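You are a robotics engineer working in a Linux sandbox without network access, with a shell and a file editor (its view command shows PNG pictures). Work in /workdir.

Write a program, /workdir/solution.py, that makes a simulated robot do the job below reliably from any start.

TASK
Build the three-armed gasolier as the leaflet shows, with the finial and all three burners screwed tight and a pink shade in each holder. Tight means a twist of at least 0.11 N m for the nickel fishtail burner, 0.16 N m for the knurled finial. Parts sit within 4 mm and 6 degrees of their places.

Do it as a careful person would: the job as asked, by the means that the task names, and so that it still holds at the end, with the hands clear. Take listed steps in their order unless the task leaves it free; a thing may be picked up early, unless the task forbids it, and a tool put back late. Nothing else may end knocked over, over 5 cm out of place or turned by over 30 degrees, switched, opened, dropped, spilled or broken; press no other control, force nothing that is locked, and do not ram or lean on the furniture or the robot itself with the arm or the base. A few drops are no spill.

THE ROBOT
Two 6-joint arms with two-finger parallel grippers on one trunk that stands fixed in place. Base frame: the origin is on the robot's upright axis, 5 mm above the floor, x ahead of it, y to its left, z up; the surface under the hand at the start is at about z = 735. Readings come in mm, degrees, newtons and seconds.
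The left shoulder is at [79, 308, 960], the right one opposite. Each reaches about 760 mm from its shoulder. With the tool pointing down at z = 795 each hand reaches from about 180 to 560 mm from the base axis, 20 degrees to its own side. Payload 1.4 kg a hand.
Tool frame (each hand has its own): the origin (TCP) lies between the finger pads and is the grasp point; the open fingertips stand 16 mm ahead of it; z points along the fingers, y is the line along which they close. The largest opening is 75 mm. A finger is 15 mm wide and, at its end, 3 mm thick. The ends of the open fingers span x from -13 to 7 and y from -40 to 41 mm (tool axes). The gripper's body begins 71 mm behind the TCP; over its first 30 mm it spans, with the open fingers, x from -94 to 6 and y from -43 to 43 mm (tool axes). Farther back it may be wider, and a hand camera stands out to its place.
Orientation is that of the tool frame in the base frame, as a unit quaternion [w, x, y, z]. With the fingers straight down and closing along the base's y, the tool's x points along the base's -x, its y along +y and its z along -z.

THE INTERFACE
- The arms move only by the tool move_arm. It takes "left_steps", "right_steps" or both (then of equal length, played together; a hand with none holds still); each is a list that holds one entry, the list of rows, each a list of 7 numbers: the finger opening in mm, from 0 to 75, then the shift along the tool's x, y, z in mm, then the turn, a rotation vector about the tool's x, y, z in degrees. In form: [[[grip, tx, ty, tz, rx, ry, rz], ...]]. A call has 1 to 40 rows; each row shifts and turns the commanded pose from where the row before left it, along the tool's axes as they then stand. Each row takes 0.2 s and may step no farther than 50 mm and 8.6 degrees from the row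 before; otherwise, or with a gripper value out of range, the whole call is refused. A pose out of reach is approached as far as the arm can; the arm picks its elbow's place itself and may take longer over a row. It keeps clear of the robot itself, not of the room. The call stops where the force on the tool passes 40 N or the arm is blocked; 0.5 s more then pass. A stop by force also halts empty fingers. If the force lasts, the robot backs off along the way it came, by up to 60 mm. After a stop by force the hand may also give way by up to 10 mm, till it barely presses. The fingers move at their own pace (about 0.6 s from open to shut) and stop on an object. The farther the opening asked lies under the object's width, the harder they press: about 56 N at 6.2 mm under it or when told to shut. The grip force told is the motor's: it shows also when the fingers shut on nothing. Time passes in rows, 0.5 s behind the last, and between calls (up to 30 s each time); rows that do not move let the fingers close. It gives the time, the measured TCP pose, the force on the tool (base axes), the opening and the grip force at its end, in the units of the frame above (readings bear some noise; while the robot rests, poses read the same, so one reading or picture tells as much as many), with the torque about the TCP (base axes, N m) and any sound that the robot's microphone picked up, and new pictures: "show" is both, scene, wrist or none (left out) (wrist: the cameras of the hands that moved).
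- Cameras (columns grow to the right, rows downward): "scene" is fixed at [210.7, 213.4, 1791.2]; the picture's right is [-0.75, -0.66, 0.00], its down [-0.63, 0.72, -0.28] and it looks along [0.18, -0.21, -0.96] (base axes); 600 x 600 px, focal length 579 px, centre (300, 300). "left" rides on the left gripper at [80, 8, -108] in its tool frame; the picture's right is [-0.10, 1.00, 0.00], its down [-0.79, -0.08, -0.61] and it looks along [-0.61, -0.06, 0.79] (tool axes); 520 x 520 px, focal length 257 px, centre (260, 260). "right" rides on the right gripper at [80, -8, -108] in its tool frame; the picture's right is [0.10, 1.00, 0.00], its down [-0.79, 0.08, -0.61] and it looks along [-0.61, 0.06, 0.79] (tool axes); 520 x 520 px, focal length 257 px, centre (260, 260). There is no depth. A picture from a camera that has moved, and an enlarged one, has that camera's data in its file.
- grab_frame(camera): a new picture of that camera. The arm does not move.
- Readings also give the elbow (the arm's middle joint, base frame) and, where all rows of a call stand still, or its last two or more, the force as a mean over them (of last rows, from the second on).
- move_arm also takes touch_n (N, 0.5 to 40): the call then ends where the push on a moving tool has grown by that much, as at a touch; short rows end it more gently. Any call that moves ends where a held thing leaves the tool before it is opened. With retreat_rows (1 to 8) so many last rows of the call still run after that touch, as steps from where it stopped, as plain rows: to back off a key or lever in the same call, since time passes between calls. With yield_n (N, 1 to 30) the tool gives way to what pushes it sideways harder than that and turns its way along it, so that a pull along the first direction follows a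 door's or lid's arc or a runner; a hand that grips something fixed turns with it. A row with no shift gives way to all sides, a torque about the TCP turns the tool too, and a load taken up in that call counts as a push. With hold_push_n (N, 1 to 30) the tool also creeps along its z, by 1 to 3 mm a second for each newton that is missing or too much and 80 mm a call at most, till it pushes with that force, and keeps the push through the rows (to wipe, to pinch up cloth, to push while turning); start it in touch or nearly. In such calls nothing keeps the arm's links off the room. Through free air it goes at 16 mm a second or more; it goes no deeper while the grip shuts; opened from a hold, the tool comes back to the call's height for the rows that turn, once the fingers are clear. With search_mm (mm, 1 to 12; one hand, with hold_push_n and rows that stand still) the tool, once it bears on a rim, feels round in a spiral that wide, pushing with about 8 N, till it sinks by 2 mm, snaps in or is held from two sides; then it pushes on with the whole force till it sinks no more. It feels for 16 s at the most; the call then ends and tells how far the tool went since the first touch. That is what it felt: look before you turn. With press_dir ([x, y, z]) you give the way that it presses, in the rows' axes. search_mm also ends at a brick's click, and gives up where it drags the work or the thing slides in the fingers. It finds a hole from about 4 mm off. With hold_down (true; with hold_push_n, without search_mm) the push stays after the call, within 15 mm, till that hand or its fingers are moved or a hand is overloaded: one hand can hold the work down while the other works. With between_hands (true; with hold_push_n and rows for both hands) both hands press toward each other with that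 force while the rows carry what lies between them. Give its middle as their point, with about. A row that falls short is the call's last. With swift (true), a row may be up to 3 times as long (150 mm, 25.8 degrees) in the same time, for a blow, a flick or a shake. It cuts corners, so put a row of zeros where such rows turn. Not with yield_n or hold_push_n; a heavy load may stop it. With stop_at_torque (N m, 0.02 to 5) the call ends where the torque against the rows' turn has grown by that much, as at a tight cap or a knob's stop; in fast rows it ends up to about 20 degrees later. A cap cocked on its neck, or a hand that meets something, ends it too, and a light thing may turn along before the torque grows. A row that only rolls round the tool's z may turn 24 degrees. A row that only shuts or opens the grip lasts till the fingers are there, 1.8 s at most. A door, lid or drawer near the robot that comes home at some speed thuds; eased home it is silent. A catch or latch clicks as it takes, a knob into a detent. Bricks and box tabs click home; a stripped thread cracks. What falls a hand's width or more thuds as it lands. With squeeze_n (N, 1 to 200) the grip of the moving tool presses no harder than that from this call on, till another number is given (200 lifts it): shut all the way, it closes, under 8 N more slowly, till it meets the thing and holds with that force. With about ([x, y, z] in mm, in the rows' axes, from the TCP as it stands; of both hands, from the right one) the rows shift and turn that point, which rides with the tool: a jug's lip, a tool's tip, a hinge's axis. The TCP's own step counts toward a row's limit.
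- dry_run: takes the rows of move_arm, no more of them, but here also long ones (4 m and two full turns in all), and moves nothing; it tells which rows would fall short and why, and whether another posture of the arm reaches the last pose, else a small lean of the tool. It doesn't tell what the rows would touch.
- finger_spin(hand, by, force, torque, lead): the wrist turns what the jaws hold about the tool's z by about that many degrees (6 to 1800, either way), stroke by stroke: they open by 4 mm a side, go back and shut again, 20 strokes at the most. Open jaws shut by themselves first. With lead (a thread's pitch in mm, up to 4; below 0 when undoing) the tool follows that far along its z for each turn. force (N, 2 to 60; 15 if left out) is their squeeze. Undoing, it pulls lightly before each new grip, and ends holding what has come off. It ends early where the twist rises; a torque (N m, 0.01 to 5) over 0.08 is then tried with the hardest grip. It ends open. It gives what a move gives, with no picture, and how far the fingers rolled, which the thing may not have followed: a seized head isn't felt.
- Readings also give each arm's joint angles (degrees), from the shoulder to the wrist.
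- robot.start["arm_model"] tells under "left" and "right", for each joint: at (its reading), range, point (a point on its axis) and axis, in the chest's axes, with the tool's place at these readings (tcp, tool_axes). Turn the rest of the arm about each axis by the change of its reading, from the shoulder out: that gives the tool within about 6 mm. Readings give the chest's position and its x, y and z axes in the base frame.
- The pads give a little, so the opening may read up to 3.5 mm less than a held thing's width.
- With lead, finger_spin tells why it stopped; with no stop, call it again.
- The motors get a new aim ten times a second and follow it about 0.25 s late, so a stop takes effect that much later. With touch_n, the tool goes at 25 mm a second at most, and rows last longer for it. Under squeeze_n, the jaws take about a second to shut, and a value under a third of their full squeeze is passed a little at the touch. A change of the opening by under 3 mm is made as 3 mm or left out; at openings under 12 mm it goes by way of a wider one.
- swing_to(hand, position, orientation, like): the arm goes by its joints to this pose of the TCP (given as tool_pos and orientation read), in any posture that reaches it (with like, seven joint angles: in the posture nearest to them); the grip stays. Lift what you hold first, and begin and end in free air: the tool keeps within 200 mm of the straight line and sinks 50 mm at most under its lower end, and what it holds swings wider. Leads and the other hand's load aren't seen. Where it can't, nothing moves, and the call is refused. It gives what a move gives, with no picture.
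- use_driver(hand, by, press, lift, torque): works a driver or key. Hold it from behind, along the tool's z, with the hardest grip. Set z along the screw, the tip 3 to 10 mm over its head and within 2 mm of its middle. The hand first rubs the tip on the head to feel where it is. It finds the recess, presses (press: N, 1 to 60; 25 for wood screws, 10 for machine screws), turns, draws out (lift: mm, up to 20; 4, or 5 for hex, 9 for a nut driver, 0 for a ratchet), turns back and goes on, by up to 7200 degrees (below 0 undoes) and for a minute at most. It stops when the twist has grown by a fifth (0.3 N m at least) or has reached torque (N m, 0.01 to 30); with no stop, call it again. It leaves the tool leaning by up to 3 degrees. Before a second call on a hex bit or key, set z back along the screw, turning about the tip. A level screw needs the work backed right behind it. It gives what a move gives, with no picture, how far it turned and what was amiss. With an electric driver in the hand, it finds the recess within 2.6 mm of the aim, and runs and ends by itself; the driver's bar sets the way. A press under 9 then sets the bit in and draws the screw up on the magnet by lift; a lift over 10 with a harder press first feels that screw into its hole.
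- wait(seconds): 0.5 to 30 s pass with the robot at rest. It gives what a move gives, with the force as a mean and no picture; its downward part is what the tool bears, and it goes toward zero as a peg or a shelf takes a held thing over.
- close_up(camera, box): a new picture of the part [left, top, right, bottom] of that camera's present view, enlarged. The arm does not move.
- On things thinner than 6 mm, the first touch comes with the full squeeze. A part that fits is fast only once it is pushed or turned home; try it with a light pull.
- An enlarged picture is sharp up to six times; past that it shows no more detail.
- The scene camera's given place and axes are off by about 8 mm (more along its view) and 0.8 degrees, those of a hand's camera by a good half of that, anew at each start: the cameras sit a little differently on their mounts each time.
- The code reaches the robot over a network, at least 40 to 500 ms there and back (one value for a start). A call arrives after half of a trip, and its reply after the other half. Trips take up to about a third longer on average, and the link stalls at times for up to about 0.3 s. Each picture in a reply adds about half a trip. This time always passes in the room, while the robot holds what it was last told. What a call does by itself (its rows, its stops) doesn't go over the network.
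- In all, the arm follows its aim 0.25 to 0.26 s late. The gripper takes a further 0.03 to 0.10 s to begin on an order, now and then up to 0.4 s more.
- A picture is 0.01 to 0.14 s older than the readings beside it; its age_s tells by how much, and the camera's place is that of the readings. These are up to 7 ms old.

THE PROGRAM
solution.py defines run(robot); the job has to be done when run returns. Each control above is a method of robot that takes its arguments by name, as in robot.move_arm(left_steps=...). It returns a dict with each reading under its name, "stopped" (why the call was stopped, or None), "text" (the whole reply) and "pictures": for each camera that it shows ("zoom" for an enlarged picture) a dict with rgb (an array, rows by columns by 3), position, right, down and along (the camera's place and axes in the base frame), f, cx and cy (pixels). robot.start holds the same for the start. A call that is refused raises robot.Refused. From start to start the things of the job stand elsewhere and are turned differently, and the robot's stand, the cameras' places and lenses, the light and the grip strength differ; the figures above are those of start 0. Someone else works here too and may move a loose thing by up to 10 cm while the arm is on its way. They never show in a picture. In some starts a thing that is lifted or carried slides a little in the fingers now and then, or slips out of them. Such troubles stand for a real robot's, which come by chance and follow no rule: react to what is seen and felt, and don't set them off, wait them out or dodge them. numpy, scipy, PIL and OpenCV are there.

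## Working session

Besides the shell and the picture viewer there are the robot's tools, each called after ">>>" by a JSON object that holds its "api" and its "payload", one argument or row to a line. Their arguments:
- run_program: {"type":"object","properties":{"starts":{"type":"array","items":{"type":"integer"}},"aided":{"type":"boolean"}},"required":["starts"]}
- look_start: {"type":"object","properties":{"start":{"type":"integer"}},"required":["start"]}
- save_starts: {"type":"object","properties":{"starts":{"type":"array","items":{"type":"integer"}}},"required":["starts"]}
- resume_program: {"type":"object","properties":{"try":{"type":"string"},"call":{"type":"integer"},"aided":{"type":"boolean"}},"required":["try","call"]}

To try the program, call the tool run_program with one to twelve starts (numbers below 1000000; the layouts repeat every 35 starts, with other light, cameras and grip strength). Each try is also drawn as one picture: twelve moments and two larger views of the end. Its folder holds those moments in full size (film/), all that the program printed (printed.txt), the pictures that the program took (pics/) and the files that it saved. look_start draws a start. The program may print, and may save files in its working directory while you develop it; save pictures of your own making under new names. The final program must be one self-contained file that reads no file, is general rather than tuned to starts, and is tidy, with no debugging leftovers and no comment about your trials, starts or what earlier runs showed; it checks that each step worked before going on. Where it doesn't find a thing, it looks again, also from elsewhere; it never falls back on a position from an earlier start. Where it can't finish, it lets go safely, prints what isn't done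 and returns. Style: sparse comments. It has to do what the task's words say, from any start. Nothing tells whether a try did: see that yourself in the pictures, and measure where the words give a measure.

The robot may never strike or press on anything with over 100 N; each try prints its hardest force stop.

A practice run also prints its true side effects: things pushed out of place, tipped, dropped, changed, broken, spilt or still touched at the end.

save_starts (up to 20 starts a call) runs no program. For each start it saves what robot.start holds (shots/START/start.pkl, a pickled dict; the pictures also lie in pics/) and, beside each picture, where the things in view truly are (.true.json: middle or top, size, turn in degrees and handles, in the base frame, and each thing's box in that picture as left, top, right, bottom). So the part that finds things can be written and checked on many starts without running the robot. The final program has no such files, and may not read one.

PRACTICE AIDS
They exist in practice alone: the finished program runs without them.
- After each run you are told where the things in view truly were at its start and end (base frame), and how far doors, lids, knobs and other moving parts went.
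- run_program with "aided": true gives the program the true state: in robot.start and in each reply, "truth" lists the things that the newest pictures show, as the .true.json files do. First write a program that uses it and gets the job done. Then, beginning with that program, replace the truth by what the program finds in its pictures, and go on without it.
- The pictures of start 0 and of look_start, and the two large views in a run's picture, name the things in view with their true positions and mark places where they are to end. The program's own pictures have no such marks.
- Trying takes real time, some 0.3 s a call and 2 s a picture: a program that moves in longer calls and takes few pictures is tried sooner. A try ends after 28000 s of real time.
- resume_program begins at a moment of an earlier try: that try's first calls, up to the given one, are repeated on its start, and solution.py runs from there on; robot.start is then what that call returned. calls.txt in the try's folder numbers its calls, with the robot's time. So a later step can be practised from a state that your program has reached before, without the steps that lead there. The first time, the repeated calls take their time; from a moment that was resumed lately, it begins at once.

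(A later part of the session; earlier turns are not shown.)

```bash
cd /workdir && cat src/plan.py src/skills.py src/task.py src/e8.py src/e9.py
```

```text
# ---- Planning: by which hands, grasps and stops on the table a part gets to its seat.

Grasp = namedtuple('Grasp', 'T centre width cost angle')
Choice = namedtuple('Choice', 'cost T width')
Step = namedtuple('Step', 'hand grasp goal last cost')
SCREWED = ('finial', 'burner')
HOVER = 40.0


class Seat(Node):
    """Where a part belongs; depth is how far it slides on."""

    def __init__(self, kind, parent, local, depth):
        super().__init__(local, parent)
        self.kind, self.depth, self.part, self.done = kind, depth, None, False


def grasp_family(centre, width, reaches, angles, yaw=0):
    return [Grasp(pose(tool_rotation(yaw, a), centre) @ pose(None, (0, 0, reach - 15.5)), np.array(centre, float), width,
                  cost, a) for reach, cost in reaches for a in angles]


@lru_cache(None)
def grasps(kind):
    """Reaches say how far the fingertips pass the gripped point, each with its cost."""
    steep, any_way = range(-50, 61, 10), range(-120, 121, 10)
    if kind == 'arm':
        return [g for yaw in (0, 180) for g in grasp_family((0, 0, 33), 14.5, [(6, 0)], steep, yaw)
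                + grasp_family((20, 0, 31.5), 8.7, [(7, 3)], steep, yaw)
                + grasp_family((STUD_OUT, 0, 40), 22, [(5, 3)], any_way, yaw + 90)]
    height, width, reaches, angles = {
        'stand': (112, 5.5, [(12, 0)], steep), 'cover': (6.5, 58, [(4.3, 0), (2.3, 1.5)], steep),
        'holder': (12, 51, [(7, 0), (3, 1.5)], steep), 'shade': (38, 57.2, [(9, 0), (3, 1.5)], any_way),
        'finial': (9, 24.1, [(5.5, 0), (2.5, 2)], any_way), 'burner': (21, 19.7, [(5, 0), (2, 2)], any_way)}[kind]
    return grasp_family((0, 0, height), width, reaches, angles)


def levelled(T):
    """The same pose of a round part, with its y axis level."""
    y = unit(np.cross(UP, T[:3, 2]) + [0, 1e-7, 0])
    return pose(np.column_stack([np.cross(y, T[:3, 2]), y, T[:3, 2]]), T[:3, 3])


def spins(step):
    return np.array([pose(rot([0, 0, a])) for a in range(0, 360, step)])


def tipped(kind, grasp):
    """A part that is held at a flat angle is let go on the edge of its foot, and rights itself."""
    camera_side, wedge_side, most = {'finial': (45, 28, 27), 'burner': (52, 36, 12), 'shade': (60, 45, 8)}.get(kind, (0,) * 3)
    angle = np.clip(grasp.angle - np.clip(grasp.angle, -wedge_side, camera_side), -most, most)
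    return resting(kind, rot([0, angle, 0]), np.zeros(3)), abs(angle) / 10


def resting(kind, R, spot):
    shape = SHAPES[kind]
    return pose(R, spot - R @ shape.middle * (1, 1, 0) - (shape.corners @ R[2]).min() * UP)


def rate_poses(world, hand, T, widths, lift, **more):
    """The cost of working at each tool pose and rising from it, and the best of some openings there."""
    margin = np.minimum(hand.solve(T)[1], hand.solve(raised(T, lift))[1] + 1)
    costs, best = np.full(len(T), np.inf), np.zeros(len(T))
    live = (margin > 2) & (T[:, 2, 2] < -0.2)
    for extra, width in enumerate(widths):
        centres, radii = hand.gripper(width)
        i = np.flatnonzero(live)
        i = i[(T[i, 2, :3] @ centres.T + T[i, 2, 3:] - radii).min(1, initial=np.inf) > world.level]
        gap = np.full(len(i), np.inf)
        for height in (0, 0.4 * lift, lift):
            if len(i):
                gap = np.minimum(gap, clearance(world, hand, raised(T[i], height), width, alone=True, **more))
                i, gap = i[gap > 0.5], gap[gap > 0.5]
        cost = 0.5 * extra + 3 / (margin[i] - 1) + 5 / gap + 2 * (1 + T[i, 2, 2])
        best[i[cost < costs[i]]], costs[i] = width, np.minimum(cost, costs[i])
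        live[i[gap > 4]] = False
    return costs, best


def choices(world, hand, kind, at, among=None, lift=HOVER, setting=False, step=15, **more):
    """For each grasp, the best tool pose at which to take or leave a part that has this pose."""
    among = among or grasps(kind)
    at, turns = (levelled(at), spins(step)) if kind in ROUND else (at, spins(360))
    lean = [tipped(kind, g) if setting and at[2, 2] > 0.99 else (np.eye(4), 0) for g in among]
    T = at @ turns @ np.array([L @ g.T for g, (L, _) in zip(among, lean)])[:, None]
    costs, widths = np.zeros((2, *T.shape[:2]))
    for width in {g.width for g in among}:
        same = np.array([g.width == width for g in among])
        rated = rate_poses(world, hand, T[same].reshape(-1, 4, 4), (min(width + 20, 75), width + 8), lift, **more)
        costs[same], widths[same] = np.reshape(rated, (2, same.sum(), -1))
    return [Choice(c.min() + extra, t[c.argmin()], w[c.argmin()]) for c, t, w, (_, extra) in zip(costs, T, widths, lean)]


def free_spots(world, part, keep_off):
    """Level places with room round them: some for both hands, then some for each."""
    x = np.stack(np.meshgrid(np.arange(TABLE_EDGE + 55, 200, 12), np.arange(-500, 400, 12), 0), -1).reshape(-1, 3)
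    x, size = apply(world.room, x), min(part.shape.radius, 35)
    x[:, 2] = world.ground(x, size + 5)
    things = [t for t in world.all('leaflet', 'nipple', *COUNT) if t is not part] + keep_off
    taken = np.vstack([apply(t.T, t.shape.skin(20)) for t in things] + [apply(world.one('rack').T, RACK_SOCKETS.skin(20))])
    room = cKDTree(taken[:, :2]).query(x[:, :2])[0] - size
    fit = (x[:, 2] == world.ground(x, -size - 5)) & (room > 20) & (PLATE.distance(x + 90 * UP) > 70)
    x, crowding = x[fit], 1500 / room[fit]
    reach = np.array([np.linalg.norm((x - h.parent.place)[:, :2], axis=1) for h in world.hands.values()])
    spots, near = [], np.linalg.norm(x - part.place, axis=1) / 6
    for cost in (reach.max(0), abs(reach[0] - 310) + near, abs(reach[1] - 310) + near,
                 np.maximum(reach[0] - 140, reach[1]), np.maximum(reach[0], reach[1] - 140), reach.max(0)):
        if len(x):
            spots.append(x[np.argmin(cost + crowding)])
            crowding = crowding + 200 * (np.linalg.norm(x - spots[-1], axis=1) < 45)
    return spots


def next_step(world, part, seat, keep_off, shunned, aside=False):
    """The first move of the cheapest way to the seat. Aside asks for a way that begins with a stop on the table."""
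    kind, hands, among = part.kind, list(world.hands.values()), grasps(part.kind)

    def costs(at, **more):
        return np.array([[c.cost for c in choices(world, hand, kind, at, **more)] for hand in hands])

    def stop(R, spot):
        at = resting(kind, R, spot)
        more = dict(ignore=[part], extra=[Thing(kind, at)], step=30 if R[2, 2] > 0.9 else 180)
        taking = costs(at, **more)
        leaving = costs(at, setting=True, **more) if R[2, 2] > 0.9 and kind in SCREWED + ('shade',) else taking
        return at, taking, leaving + (R[2, 2] < 0.9) + 3 * (kind == 'arm')

    own = 3 + np.array([[g.cost + 1.5 * shunned.count((hand, id(g))) for g in among] for hand in hands])
    never = np.full(own.shape, np.inf)
    seated = costs(seat.T, lift=seat.depth + 15, ignore=[part, seat.part], extra=[Thing(kind, seat.T)])
    if kind in SCREWED:
        seated[:, [g.angle != 0 for g in among]] = np.inf
    nodes, spots = [(part.T, costs(part.T), never), (seat.T, never, seated)], None
    lying = min(rest_turns(kind), key=lambda R: np.linalg.norm(R[2] - (part.T if kind == 'arm' else levelled(part.T))[2, :3]))
    if kind in ('finial', 'shade') and lying[2, 2] < 0.9:
        lying = rest_turns(kind)[1]
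    for enough in (9.5, 15, np.inf):
        links = np.array([[taking + own + leaving for _, _, leaving in nodes] for _, taking, _ in nodes])
        links[0, 1] += np.inf if aside else 0
        to_go = np.where(np.arange(len(nodes)) == 1, 0, np.inf)
        for _ in range(3):
            to_go = np.minimum(to_go, (links.min((2, 3)) + to_go).min(1))
        total = links[0] + to_go[:, None, None]
        if total.min() < enough:
            node, hand, grasp = np.unravel_index(total.argmin(), total.shape)
            return Step(hands[hand], among[grasp], nodes[node][0], node == 1, total.min())
        if spots is None:
            spots = free_spots(world, part, keep_off)
            yaws = range(0, 360, 90) if kind == 'arm' else [0]
            nodes += [stop(rot([0, 0, a]) @ rest_turns(kind)[0], spot) for spot in spots for a in yaws]
        elif lying[2, 2] < 0.9 and enough < np.inf:
            nodes += [stop(rot([0, 0, a]) @ lying, spot) for spot in spots[:3] for a in range(0, 360, 45)]
    raise Trouble('no way found to bring the %s to its place' % kind)


def stand_site(world, seats):
    """A pose for the stand at which the hands can work straight down on every screw, and few parts are in the way."""
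    stand, room = world.one('stand'), world.room
    sites = np.array([stand.T] + [pose(rot([0, 0, a]) @ stand.T[:3, :3], apply(room, (x, y, 0)))
                                  for x in range(-100, 90, 15) for y in range(-75, 76, 15) for a in range(-60, 61, 15)])
    screws = apply(sites, [apply(inv(stand.T), s.place) for s in seats if s.kind in SCREWED])
    reach = np.min([np.linalg.norm((screws - h.parent.place)[..., :2], axis=2) for h in world.hands.values()], 0)
    ahead, moved = apply(inv(room), screws)[..., 0], np.linalg.norm(sites[:, :3, 3] - stand.T[:3, 3], axis=1)
    over = np.stack([reach - 435, 235 - reach, TABLE_EDGE + 70 - ahead, ahead - 150, 250 - screws[..., 0]])
    costs = (np.maximum(over, 0) ** 2).sum((0, 2)) / 150 + moved / 150 + 2 * (moved > 0)
    costs += 1 - sites[:, :3, 0] @ stand.T[:3, 0]
    foot = np.vstack([stand.shape.corners[::5], apply(world.one('nipple').local, SHAPES['nipple'].corners)])
    costs[1:] += 1000 * (world.ground(apply(sites[1:], foot), 8).max(1) > world.level)
    for part in world.loose():
        apart = np.linalg.norm((sites[:, :3, 3] - part.place)[:, :2], axis=1) - part.shape.radius
        costs += 6 * (apart < 85) if part.kind == 'arm' else np.clip((150 - apart) / 60, 0, 1)
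    return sites[costs.argmin()], costs[0] - costs.min()


def seats_of(stand):
    """All seats, in the leaflet's order."""
    arms = [Seat('arm', stand, S, SOCKET_TOP - SOCKET_FLOOR) for S in SOCKETS]
    hub, cup = SOCKET_FLOOR + BLOCK_TOP, STUD_FLOOR + HOLDER_FLOOR
    on_rod = [Seat(kind, stand, pose(None, z * UP), ROD_TOP - z) for kind, z in (('cover', hub), ('finial', hub + COVER_TOP))]
    return arms + on_rod + [
        Seat(kind, arm, pose(None, (STUD_OUT, 0, z)), depth)
        for kind, z, depth in (('holder', STUD_FLOOR, STUD_TOP - STUD_FLOOR), ('burner', cup, STUD_TOP - cup), ('shade', cup, 12))
        for arm in arms]


# ---- Handling the parts.

SQUEEZE = {'stand': 200, 'arm': 200, 'cover': 40, 'finial': 40, 'holder': 30, 'burner': 40, 'shade': 20}
STAND_WEIGHT = 11.0


def miss(part, T):
    """How far a part is from a pose: across, above, and in degrees."""
    step = step_to(np.zeros(3), inv(part.nearest(T)) @ part.T)
    return np.hypot(*step[:2]), step[2], np.linalg.norm(step[3:])


class Fitter(Rig):
    def tool_for(self, part, T):
        return part.nearest(T) @ inv(part.local)

    def check_on(self, hand, thing, *more):
        """Looks whether a thing is still where it was, and at what lies round it."""
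        before, was = self.world.looks, thing.T
        self.look(hand.name, thing.place, 330)
        self.inspect([thing, *more])
        if thing.seen <= before or thing not in self.world.things:
            raise Trouble('the %s is not where it was' % thing.kind)
        across, above, turned = miss(thing, was)
        return np.hypot(across, above) < 15 and turned < 12

    def reach_for(self, hand, part, grasp):
        """Brings the open fingers to either side of a part."""
        world = self.world
        choice = choices(world, hand, part.kind, part.T, [grasp])[0]
        if np.isinf(choice.cost):
            raise Trouble('no room to grip the %s' % part.kind)
        local = inv(part.T) @ choice.T
        self.park(world.other(hand))
        self.travel(hand, raised(choice.T, HOVER), choice.width)
        if not self.check_on(hand, part):
            raise Trouble('the %s has moved' % part.kind)
        self.glide(hand, raised(part.T @ local, 0.7 * HOVER), rows=6)
        for shake in (0.6, 0.55, 0.55):
            self.glide(hand, part.T @ local, shake, speed=4, rows=6)
            self.inspect([part], [hand.name])
            if np.linalg.norm((part.T @ local - hand.T)[:3, 3]) < 1.2:
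                break
        return choice

    def take(self, hand, part, grasp):
        world, choice = self.world, self.reach_for(hand, part, grasp)
        self.set_grip(hand, 0, squeeze_n=SQUEEZE[part.kind])
        if not -4.5 < hand.width - grasp.width < 3:
            self.set_grip(hand, choice.width)
            self.glide(hand, raised(hand.T, HOVER), 0.5, rows=1)
            raise Trouble('the %s was not gripped' % part.kind)
        world.attach(part, hand)
        centre = apply(part.local, grasp.centre)
        part.local = pose(None, (0, -centre[1], 0)) @ part.local
        part.grasp = grasp
        world.loosen(part, (0.7, 0.5, 0.7, 2, 2, 2), hand.T @ pose(None, centre))

    def pick(self, hand, part, grasp):
        self.take(hand, part, grasp)
        self.glide(hand, raised(hand.T, HOVER), 0.5, speed=4, rows=1)
        self.feel(hand, part)
        self.inspect([part])

    def feel(self, hand, part):
        """Makes sure that a part is still held, and allows for its sliding."""
        if hand.width < 0.4 * part.grasp.width:
            raise Trouble('the %s has slipped out' % part.kind)
        self.world.loosen(part, (0.3, 0.05, 0.3, 0.2, 0.8, 0.2), hand.T @ pose(None, (0, 0, 9)))

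    def carry(self, hand, part, goal, lift, **more):
        """Takes a held part to above a pose; gives the tool's pose and opening for leaving it there."""
        grasp = part.grasp._replace(T=inv(part.local))
        if part.kind in ROUND:
            y = grasp.T[:3, 1]
            grasp = grasp._replace(T=pose(rot([0, 0, np.degrees(np.arctan2(y[0], y[1]))])) @ grasp.T)
        choice = choices(self.world, hand, part.kind, goal, [grasp], ignore=[part], lift=lift - 10, **more)[0]
        if np.isinf(choice.cost):
            raise Trouble('no room to leave the %s' % part.kind)
        self.travel(hand, raised(choice.T, lift))
        self.feel(hand, part)
        return choice

    def let_go(self, hand, part, width, parent=None):
        self.world.attach(part, parent)
        self.world.loosen(part, (1, 1, 1.5, 2, 2, 2))
        self.set_grip(hand, width)
        self.glide(hand, raised(hand.T, HOVER), 0.5, speed=4, rows=1)

    def set_down(self, hand, part, goal):
        world = self.world
        choice = self.carry(hand, part, goal, HOVER, setting=True)
        self.look(hand.name, goal[:3, 3], 330)
        self.inspect([part])
        corners = apply(choice.T @ part.local, part.shape.corners)
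        T = raised(choice.T, world.ground(goal[None, :3, 3])[0] - corners[:, 2].min())
        self.glide(hand, raised(T, 10), rows=6)
        self.glide(hand, raised(T, -1.5), 0.5, False, 2, 5)
        self.set_grip(hand, hand.width + 6)
        self.let_go(hand, part, choice.width)
        world.put(part, None, part.nearest(goal), (4, 4, 2, 4, 4, 4))
        part.searches = 0
        self.check_on(hand, part)

    def insert(self, hand, part, seat):
        """Lines a held part up over its seat and lowers it on. Gives the opening with which to leave it."""
        world, base = self.world, seat.parent
        over = lambda height: seat.T @ pose(None, (0, 0, seat.depth + height))
        for _ in range(3):
            choice = self.carry(hand, part, seat.T, seat.depth + 28)
            if self.check_on(hand, base, part):
                break
        for attempt in range(6):
            for _ in range(4):
                self.glide(hand, self.tool_for(part, over(7)))
                self.feel(hand, part)
                self.inspect([part, base], around=over(0)[:3, 3])
                across, _, turned = miss(part, seat.T)
                log('miss', miss(part, over(0)), np.sqrt(np.diag(world.covariance(part, base))))
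                if across < 0.7 and turned < 2:
                    break
            self.glide(hand, self.tool_for(part, over(-6)), 0.55, False, 1.5, 5)
            log('miss', miss(part, over(0)), self.reply[hand.name + '_wrist_force'])
            if miss(part, over(0))[1] < -3 or part.kind in SCREWED:
                break
        else:
            raise Trouble('the %s does not go on' % part.kind)
        if part.kind not in SCREWED:
            self.glide(hand, self.tool_for(part, over(-seat.depth - 3)), 0.55, False, 2.5, 5)
            log('miss', miss(part, seat.T), self.reply[hand.name + '_wrist_force'])
        return choice.width

    def move_stand(self, site):
        world, stand = self.world, self.world.one('stand')
        among = grasps('stand')
        T = np.array([stand.T @ turn @ g.T for g in among for turn in spins(15)])
        shift, options = site @ inv(stand.T), []
        for hand in self.hands:
            costs = (rate_poses(world, hand, T, [30], HOVER)[0]
                     + rate_poses(world, hand, shift @ T, [30], HOVER, ignore=[stand])[0])
            options.append((costs.min(), hand.name, inv(stand.T) @ T[costs.argmin()]))
        cost, name, local = min(options, key=lambda option: option[0])
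        hand = world.hands[name]
        self.take(hand, stand, among[0]._replace(T=local))
        start = stand.T
        self.glide(hand, self.tool_for(stand, raised(start, 4)), 0.6, False, 1, 8, STAND_WEIGHT)
        log('stand', miss(stand, start), self.reply[name + '_wrist_force'], truth_of('stand', stand.place))
        self.inspect([stand])
        log('stand', miss(stand, start))
        self.glide(hand, self.tool_for(stand, raised(site, 4)), 0.6, False, 5, 4)
        log('stand', miss(stand, site), self.reply[name + '_wrist_force'], truth_of('stand', stand.place))
        self.glide(hand, self.tool_for(stand, raised(site, -1)), 0.6, False, 1, 8, 0.0)
        log('stand', miss(stand, site), self.reply[name + '_wrist_force'], truth_of('stand', stand.place))
        self.let_go(hand, stand, 30)
        self.check_on(hand, stand)


# ---- The job.

class Job(Fitter):
    def keep_off(self):
        shift = self.site @ inv(self.world.one('stand').T)
        return [Thing(seat.kind, shift @ seat.T) for seat in self.seats] + [Thing('stand', self.site)]

    def prepare(self):
        world, stand = self.world, self.world.one('stand')
        self.site, gain = stand_site(world, self.seats)
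        way = np.linspace(stand.place, self.site[:3, 3], 20)[:, :2]
        for part in world.loose():
            corners = apply(part.T, part.shape.skin(10))[:, :2]
            if cdist(corners, way[-1:]).min() < (80 if part.kind == 'arm' else 125) or gain > 0 and cdist(corners, way).min() < 75:
                self.move_part(part, next(s for s in self.seats if s.kind == part.kind), aside=True)
        if gain > 0:
            self.move_stand(self.site)
        self.site = stand.T

    def move_part(self, part, seat, aside=False):
        step = next_step(self.world, part, seat, self.keep_off(), self.shunned, aside)
        self.pick(step.hand, part, step.grasp)
        if not step.last:
            return self.set_down(step.hand, part, step.goal)
        width = self.insert(step.hand, part, seat)
        if part.kind in SCREWED:
            return self.screw(step.hand, part, seat)
        self.let_go(step.hand, part, width, seat.parent)
        self.inspect([part, seat.parent], around=part.place)
        log('SEATED', miss(part, seat.T), truth_of(part.kind, part.place))
        seat.part, seat.done = part, True
        for other in self.seats:
            other.parent = part if other.parent is seat else other.parent
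class Halt(Exception): pass
def screw(self,hand,part,seat):
    self.cur=(hand,part,seat); save(self,'screw.pkl'); raise Halt
Job.screw=screw
def run(robot):
    robot=setup(robot,Job); g=Job(robot); W=g.world
    try:
        g.wake(); g.take_stock(); g.seats=seats_of(W.one('stand')); g.shunned=[]; save(g,'s0.pkl')
        for _ in range(4):
            try: g.prepare(); break
            except Trouble:
                if any(W.held(h) for h in g.hands): raise
        for i,s in enumerate(g.seats):
            for _ in range(5):
                if s.done: break
                try: g.move_part(min(W.loose(s.kind),key=lambda p:np.linalg.norm(p.place-s.place)),s)
                except Trouble:
                    if any(W.held(h) for h in g.hands): raise
            save(g,'s%d.pkl'%(i+1))
    except Exception: log(traceback.format_exc()); print('EXC')
    log('cpu',time.process_time())
def run(robot):
    g=Rig(robot); h=g.hands[0]; rng=np.random.default_rng(int(robot.start['pictures']['scene']['position'][0]*10)%1000); out=[]
    # dither profiles
    res=[]
    for k in range(7):
        while True:
            hd=rng.uniform(-50,10); r=rng.uniform(250,470); T=pose(tool_rotation(hd+rng.uniform(-100,100),rng.uniform(-20,30)),(60+r*np.cos(np.radians(hd)),300+r*np.sin(np.radians(hd)),950))
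            if h.solve(T)[1]>8 and T[0,3]<430 and T[1,3]>60: break
        g.play(h,fill_in([h.joints,h.solve(T)[0]],4))
        for rep in range(4):
            for name,size in PROF.items():
                q=h.solve(T@about(np.zeros(3),rng.normal(size=6)*[2,2,2,.3,.3,.3]))[0]; sg=(-1)**rep
                size=np.r_[size,0]; s=g.play(h,q+np.outer(sg*size*(-1.)**np.arange(len(size))[::-1],SHAKE))
                res.append((name,k,sg,s,np.radians(np.cross(h.axes,h.local[:3,3]-h.points))))
    g.play(h,fill_in([h.joints,h.solve(pose(tool_rotation(0),(300,300,950)))[0]],4))
    for k in range(120):
        while True:
            p=np.array([rng.uniform(120,290),rng.uniform(50,520),rng.uniform(750,900)]); hd=np.degrees(np.arctan2(p[1]-300,p[0]-60))
            T=pose(rot([0,0,hd])@rot([0,rng.uniform(-5,45),0])@tool_rotation(rng.uniform(-110,110),rng.uniform(-20,20)),p); q,m=joints_for('left',T)
            c,r=h.gripper(40); d=min((s.distance(apply(T,c))-r).min() for s in TRUNK)
            if m>3 and -12<d<45: break
        s=step_to(np.zeros(3),inv(h.aim)@T); out.append((T,robot.dry_run(left_steps=[[[40,*map(float,s)]]])['text']))
    pickle.dump((res,out),open('e9.pkl','wb')); print(*[o[1][:200] for o in out[:5]],sep='\n')
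PROF={'a':np.linspace(.8,.4,11),'b':np.linspace(.8,.2,14),'c':np.linspace(.9,.2,24),'d':np.linspace(.6,.25,14),'e':np.linspace(1,.2,39),'f':np.linspace(.7,.3,24)}
```

```bash
cd /workdir && sed -n 1,330p src/world.py
```

```text
# ---- One Kalman filter holds the errors of the arms and cameras together with the poses of all things.

JOINT_OFFSET, JOINT_OFFSET_SD = (0, 0.35, 0.1, 0.6, 0, 0), (0.3, 0.5, 0.5, 3, 1.8, 2.4)
JOINT_FLEX = np.array([0, 0.045, 0, 0.43, 0.76, 0])  # degrees to the N m
JOINT_LASH = np.array([0.15, 0.04, 0.01, 0.015, 0.05, 0.045])
JOINT_WANDER = np.array([0.09, 0.06, 0.06, 0.12, 0.12, 0.12])
FIXTURES = ('board', 'rack', 'leaflet')
ROUND = ('cover', 'finial', 'holder', 'burner', 'shade')
AREAS = {'stand': 10000, 'arm': 1300, 'holder': 1700, 'cover': 2100, 'burner': 520, 'finial': 520, 'shade': 3600}

Fit = namedtuple('Fit', 'T weight rest edges share')


def about(centre, step):
    """A shift, and a turn about centre."""
    R = rot(step[3:])
    return pose(R, centre - R @ centre + step[:3])


def step_to(centre, T):
    return np.r_[apply(T, centre) - centre, rotvec(T[:3, :3])]


def twists(points, axes):
    return np.hstack([np.radians(np.cross(points, axes)), axes]).T


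class Node:
    """A frame that rides on its parent. Its errors are counted in its own axes, about its centre."""

    def __init__(self, local, parent=None, centre=(0, 0, 0)):
        self.local, self.parent, self.centre = local, parent, np.array(centre, float)

    @property
    def T(self):
        return self.parent.T @ self.local if self.parent else self.local

    @property
    def place(self):
        return apply(self.T, self.centre)

    def twists(self):
        R = self.T[:3, :3]
        return np.hstack([np.vstack([R, 0 * R]), twists(self.place, R.T)])

    def correct(self, step):
        self.local = self.local @ about(self.centre, step)


class Thing(Node):
    def __init__(self, kind, local, parent=None):
        super().__init__(local, parent, SHAPES[kind].middle * [kind == 'arm', 0, 1])
        self.kind, self.shape = kind, SHAPES[kind]
        self.belief = self.best_scale = 0.0
        self.seen = self.missed = -1
        self.searches, self.settled = 0, False

    def nearest(self, T):
        """Of the poses in which this thing looks the same as at T, the one nearest to its present pose."""
        if self.kind in ROUND:
            return pose(turning(self.T[:3, 2], T[:3, 2]) @ self.T[:3, :3], T[:3, 3])
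        turns = SOCKETS if self.kind == 'stand' else SOCKETS[:1]
        return max((T @ pose(S[:3, :3]) for S in turns), key=lambda A: A[:3, 0] @ self.T[:3, 0])


class Hand(Node):
    """The true tool frame, from the motors' readings and the errors of the joints."""

    def __init__(self, name):
        foot = np.array([60, 300 * SIDE[name], 960])
        super().__init__(None, Node(about(foot, np.array([0, 0, 0, 0, -0.86, 0])), centre=foot))
        self.name, self.q, self.width, self.weight = name, None, 75.0, 0.0
        self.offset, self.wander, self.lash = np.array(JOINT_OFFSET, float), np.zeros(6), np.zeros(6)

    def error(self, q):
        points, axes, T = arm_frames(self.name, q)
        masses = [(1.2, points[1:3].mean(0), 1), (1.0, points[2:4].mean(0), 2), (0.45, points[4], 3),
                  (0.9, apply(T, [-44, 0, -90]), 5), (self.weight / 9.81, T[:3, 3], 5)]
        torque = sum(kg * 9.81e-3 * (np.cross(UP, at - points) * axes).sum(1) * (np.arange(6) <= last)
                     for kg, at, last in masses)
        return self.offset + self.wander + JOINT_FLEX * torque

    def correct(self, step):
        self.offset, self.wander = self.offset + step[:6], self.wander + step[6:]
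        self.joints = self.q + self.error(self.q) + self.lash
        self.points, self.axes, self.local = arm_frames(self.name, self.joints)

    def twists(self):
        base = self.parent.T
        return np.tile(twists(apply(base, self.points), self.axes @ base[:3, :3].T), 2)

    def solve(self, T):
        return joints_for(self.name, inv(self.parent.T) @ T, self.offset)

    def poses(self, joints):
        return self.parent.T @ arm_frames(self.name, joints)[2]

    def solids(self, T=None, width=None):
        T, width = self.T if T is None else T, self.width if width is None else width
        return [(PALMS[self.name], T)] + [(FINGERS[s], T @ pose(None, (0, s * width / 2, 0))) for s in (1, -1)]

    def balls(self, joints=None):
        centres, radii = link_balls(self.name, *((self.points, self.axes) if joints is None
                                                 else arm_frames(self.name, joints)[:2]))
        return apply(self.parent.T, centres), radii

    def gripper(self, width):
        balls = gripper_balls(self.name)
        return balls[:, :3] + np.outer(balls[:, 4], (0, width / 2, 0)), balls[:, 3]


@lru_cache(None)
def rest_turns(kind):
    """The ways in which a part can lie on a level top."""
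    if kind == 'arm':
        return [rot(v) for v in ([0, 3, 0], [0, -28, 0], [80, 0, 0], [-80, 0, 0])]
    tilts = {'stand': [0], 'finial': [0, 90, 113], 'burner': [0, 88], 'shade': [0, 76, 89, 180]}.get(kind, [0, 180])
    return [rot([0, tilt, 0]) for tilt in tilts]


class World:
    def __init__(self):
        self.slots, self.P = {}, np.zeros((0, 0))
        self.things, self.cameras, self.hints, self.looks = [], {}, [], 0
        self.hands = {name: Hand(name) for name in HANDS}
        for hand in self.hands.values():
            self.add(hand.parent, (12, 3, 3, 0.2, 0.4, 0.2))
            self.add(hand, np.r_[JOINT_OFFSET_SD, JOINT_WANDER])
        self.table = self.add(Node(pose(None, (0, 0, 740))), (0, 0, 8, 0, 0, 0))
        self.nipple_votes = np.zeros(3)

    def add(self, node, sd):
        self.slots[node], node.prior = len(self.P) + np.arange(len(sd)), np.array(sd, float)
        self.P = block_diag(self.P, np.diag(np.square(sd)))
        if isinstance(node, Thing):
            self.things.append(node)
        return node

    def remove(self, thing):
        gone = self.slots.pop(thing)
        self.things.remove(thing)
        self.P = np.delete(np.delete(self.P, gone, 0), gone, 1)
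        self.slots = {node: at - 6 * (at > gone[0]) for node, at in self.slots.items()}

    def all(self, *kinds):
        return [t for t in self.things if t.kind in kinds]

    def one(self, kind):
        return next(iter(self.all(kind)), None)

    def loose(self, *kinds):
        return [t for t in self.all(*(kinds or COUNT)) if t.parent is None and t.kind != 'stand']

    def lacking(self, kind):
        return sum(t.belief >= 1.3 or bool(t.parent) for t in self.all(kind)) < COUNT[kind]

    def held(self, hand):
        return next((t for t in self.things if t.parent is hand), None)

    def other(self, hand):
        return next(h for h in self.hands.values() if h is not hand)

    @property
    def level(self):
        return self.table.local[2, 3]

    @property
    def room(self):
        """The frame on the table midway between the two boards."""
        a, b = self.one('board').T, self.one('rack').T
        y = unit(a[:3, 1] + b[:3, 1] + 2 * unit(b[:3, 3] - a[:3, 3]))
        return pose(np.column_stack([np.cross(y, UP), y, UP]), (a[:3, 3] + b[:3, 3]) / 2)

    def jacobian(self, node, against=None):
        """How the errors move a node against another one, or against the base, in the node's axes."""
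        J = np.zeros((6, len(self.P)))
        for link, sign in ((node, 1), (against, -1)):
            while link:
                if link in self.slots:
                    J[:, self.slots[link]] += sign * link.twists()
                link = link.parent
        return np.linalg.solve(node.twists(), J)

    def covariance(self, node, against=None):
        J = self.jacobian(node, against)
        return J @ self.P @ J.T

    def update(self, H, misses, noise, gate=np.inf):
        S = H @ self.P @ H.T + noise
        if misses @ np.linalg.solve(S, misses) > gate:
            return False
        gain = np.linalg.solve(S, H @ self.P).T
        self.P -= gain @ S @ gain.T
        self.P, step = (self.P + self.P.T) / 2, gain @ misses
        for node, at in self.slots.items():
            node.correct(step[at])
        return True

    def loosen(self, node, sd, frame=None):
        """The node may have moved by so much along and about its own axes, or those of another frame."""
        J = np.eye(6) if frame is None else np.linalg.solve(node.twists(), Node(frame).twists())
        self.P[np.ix_(self.slots[node], self.slots[node])] += J @ np.diag(np.square(sd)) @ J.T

    def pin(self, thing, T, sd):
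        """The thing is known to have about this pose on its parent."""
        J = np.linalg.solve(Node(thing.T).twists(), thing.twists()) @ self.jacobian(thing, thing.parent)
        self.update(J, step_to(np.zeros(3), inv(thing.T) @ thing.nearest(T)), np.diag(np.square(sd)))

    def doubt(self, node, share):
        """Gives up some of what was learnt about a camera and its arm."""
        while node:
            at = self.slots[node]
            self.P[at, at] += (share * node.prior) ** 2
            node = node.parent

    def put(self, thing, parent, local, sd):
        """Forgets where a thing was."""
        at = self.slots[thing]
        self.P[at] = self.P[:, at] = 0
        self.P[at, at] = np.square(sd)
        thing.parent, thing.local, thing.settled = parent, local, False

    def attach(self, thing, parent):
        A = np.eye(len(self.P))
        A[self.slots[thing]] = self.jacobian(thing, parent)
        self.P = A @ self.P @ A.T
        thing.local, thing.parent, thing.settled = inv(parent.T) @ thing.T if parent else thing.T, parent, False

    def read(self, reply):
        for name, hand in self.hands.items():
            q = np.delete(reply[name + '_joint angles'], 2)
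            points, axes, T = arm_frames(name, q)
            J = twists(points - T[:3, 3], axes)[:3]
            q = q + J.T @ np.linalg.solve(J @ J.T + 4 * np.eye(3), reply[name + '_tool_pos'] - T[:3, 3])
            if hand.q is not None:
                hand.lash = np.clip(hand.lash - (q - hand.q), -JOINT_LASH, JOINT_LASH)
                self.stir(hand, np.abs(q - hand.q))
            hand.q, hand.width = q, reply[name + '_width']
            hand.correct(np.zeros(12))

    def stir(self, hand, moved):
        """A move leaves the joints a little differently than they read."""
        kept, at = np.exp(-moved.max() / 25 - np.clip(moved - 0.05, 0, 0.25)), self.slots[hand][6:]
        self.P[at] *= kept[:, None]
        self.P[:, at] *= kept
        self.P[at, at] += (1 - kept ** 2) * JOINT_WANDER ** 2
        hand.wander = hand.wander * kept

    def view(self, name, data):
        if name not in self.cameras:
            axes = Rotation.from_matrix(np.column_stack([data[k] for k in ('right', 'down', 'along')]))
            T, hand = pose(axes.as_matrix(), data['position']), self.hands.get(name)
            if hand:
                T = inv(arm_frames(name, hand.q)[2]) @ T
            self.cameras[name] = self.add(Node(T, hand), (3, 3, 4.5, 0.3, 0.3, 0.3) if hand else (6, 6, 10, 0.6, 0.6, 0.6))
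        self.looks += 1
        return View(self, self.cameras[name], Picture(data['rgb'], data['f'], (data['cx'] - 0.5, data['cy'] - 0.5)))

    def in_sight(self, eye, points, things, hands=None):
        """Whether nothing of these things and of the robot lies between each point and the eye."""
        length, way = np.linalg.norm(eye - points, axis=1) - 25, unit(eye - points)
        clear, solids = np.ones(len(points), bool), [(PLATE, np.eye(4))] + [(t.shape, t.T) for t in things]
        for hand in self.hands.values() if hands is None else hands:
            solids += hand.solids()
            centres, radii = hand.balls()
            reach = np.clip(way @ (eye - centres).T, 0, length[:, None])
            clear &= (np.linalg.norm(eye - way[:, None] * reach[..., None] - centres, axis=2) > radii).all(1)
        for shape, T in solids:
            near = clear & (np.linalg.norm(np.cross(way, apply(T, shape.middle) - eye), axis=1) < shape.radius)
            if near.any():
                clear[near] = np.isinf(shape.hit(apply(inv(T), points[near]), way[near] @ T[:3, :3], length[near]))
        return clear

    def ground(self, points, margin=0.0):
        """The height of the table or board under each point, with the boards taken wider by margin."""
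        height = np.full(points.shape[:-1], self.level)
        for board in self.all('board', 'rack'):
            x = np.abs(apply(inv(board.T), points)[..., :2])
            height[(x < board.shape.high[:2] + margin).all(-1)] = self.level + BOARD_TOP
        return height

    def rest_on(self, thing, height, sd):
        """Its lowest point lies so high above the table."""
        T = thing.T
        low = thing.shape.corners[(thing.shape.corners @ T[2, :3]).argmin()]
        H = np.r_[T[2, :3], 0, 0, 0] @ self.jacobian(thing, self.table)
        return self.update(H[None], np.array([self.level + height - apply(T, low)[2]]), np.eye(1) * sd ** 2, 16)

    def settle(self, thing):
        """Once a part is seen to lie clear of the boards' edges, it is known to rest level."""
        C, corners = self.covariance(thing, self.table), apply(thing.T, thing.shape.corners)
        low = corners[corners[:, 2] < corners[:, 2].min() + BOARD_TOP + 2]
        height = 0.0 if thing.kind == 'stand' else self.ground(low, 4).max() - self.level
        up = thing.T[2, :3]
        way = unit(np.r_[up[:2] + 1e-9, 0])
        miss = min((np.degrees(np.arccos(R[2, 2]) - np.arccos(np.clip(up[2], -1, 1))) for R in rest_turns(thing.kind)),
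                   key=abs)
        axes = np.array([np.cross(way, UP), way])[:2 if abs(up[2]) > 0.9 else 1]
        if thing.kind != 'stand':
            crowded = any(t.shape.distance(apply(inv(t.T), corners[corners[:, 2] > low[:, 2].min() + 3])).min() < 2
                          for t in self.things if t is not thing)
            if (crowded or self.ground(low, -4).min() - self.level < height or thing.kind == 'arm'
                    or np.trace(axes @ C[3:, 3:] @ axes.T) > 6 or abs(miss) > 4):
                return
        if self.update(axes @ self.jacobian(thing)[3:], np.r_[miss, 0][:len(axes)],
                       np.eye(len(axes)) * (0.1 if thing.kind == 'stand' else 0.5 if len(axes) > 1 else 1.5) ** 2, 12):
            thing.settled = self.rest_on(thing, height, 0.4)

    def at_work(self, points):
        """Whether points lie over the part of the table where the job's things can be."""
        x, y, _ = apply(inv(self.room), points).T
        return (x > TABLE_EDGE - 35) & (x < 400) & (y > -615) & (y < np.where(x < 95, 580, 430)) & (points[..., 0] < 900)

    def find_boards(self, views):
        """Matches the two parts boards, side by side, against what the views show on the table's plane."""
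        grid = np.stack(np.meshgrid(np.arange(-100, 1000, 8), np.arange(-800, 900, 8), self.level + BOARD_TOP), -1)
        grid, shown = grid[:, :, 0], []
        for view in views:
            X, picture = apply(inv(view.camera.T), grid), view.picture
            steep = np.clip(-2 * unit(grid - view.camera.place)[..., 2], 0, 1) ** 2
            shown.append(picture.read(picture.mask('board'), X) * picture.shows(X) * steep)
        shown, best = np.max(shown, 0).astype('f4'), (0.35, None)
        around = grid[:141, :137] - grid[70, 68]
        for yaw in range(-60, 61, 2):
            x = np.abs(around @ rot([0, 0, yaw]))
            pair = np.clip(np.minimum(145 - x[..., 0], 135 - np.abs(x[..., 1] - BOARDS_APART / 2)) / 16, 0, 1)
            match = cv2.filter2D(shown, -1, pair / pair.sum(), borderType=cv2.BORDER_CONSTANT)
            if match.max() > best[0]:
```

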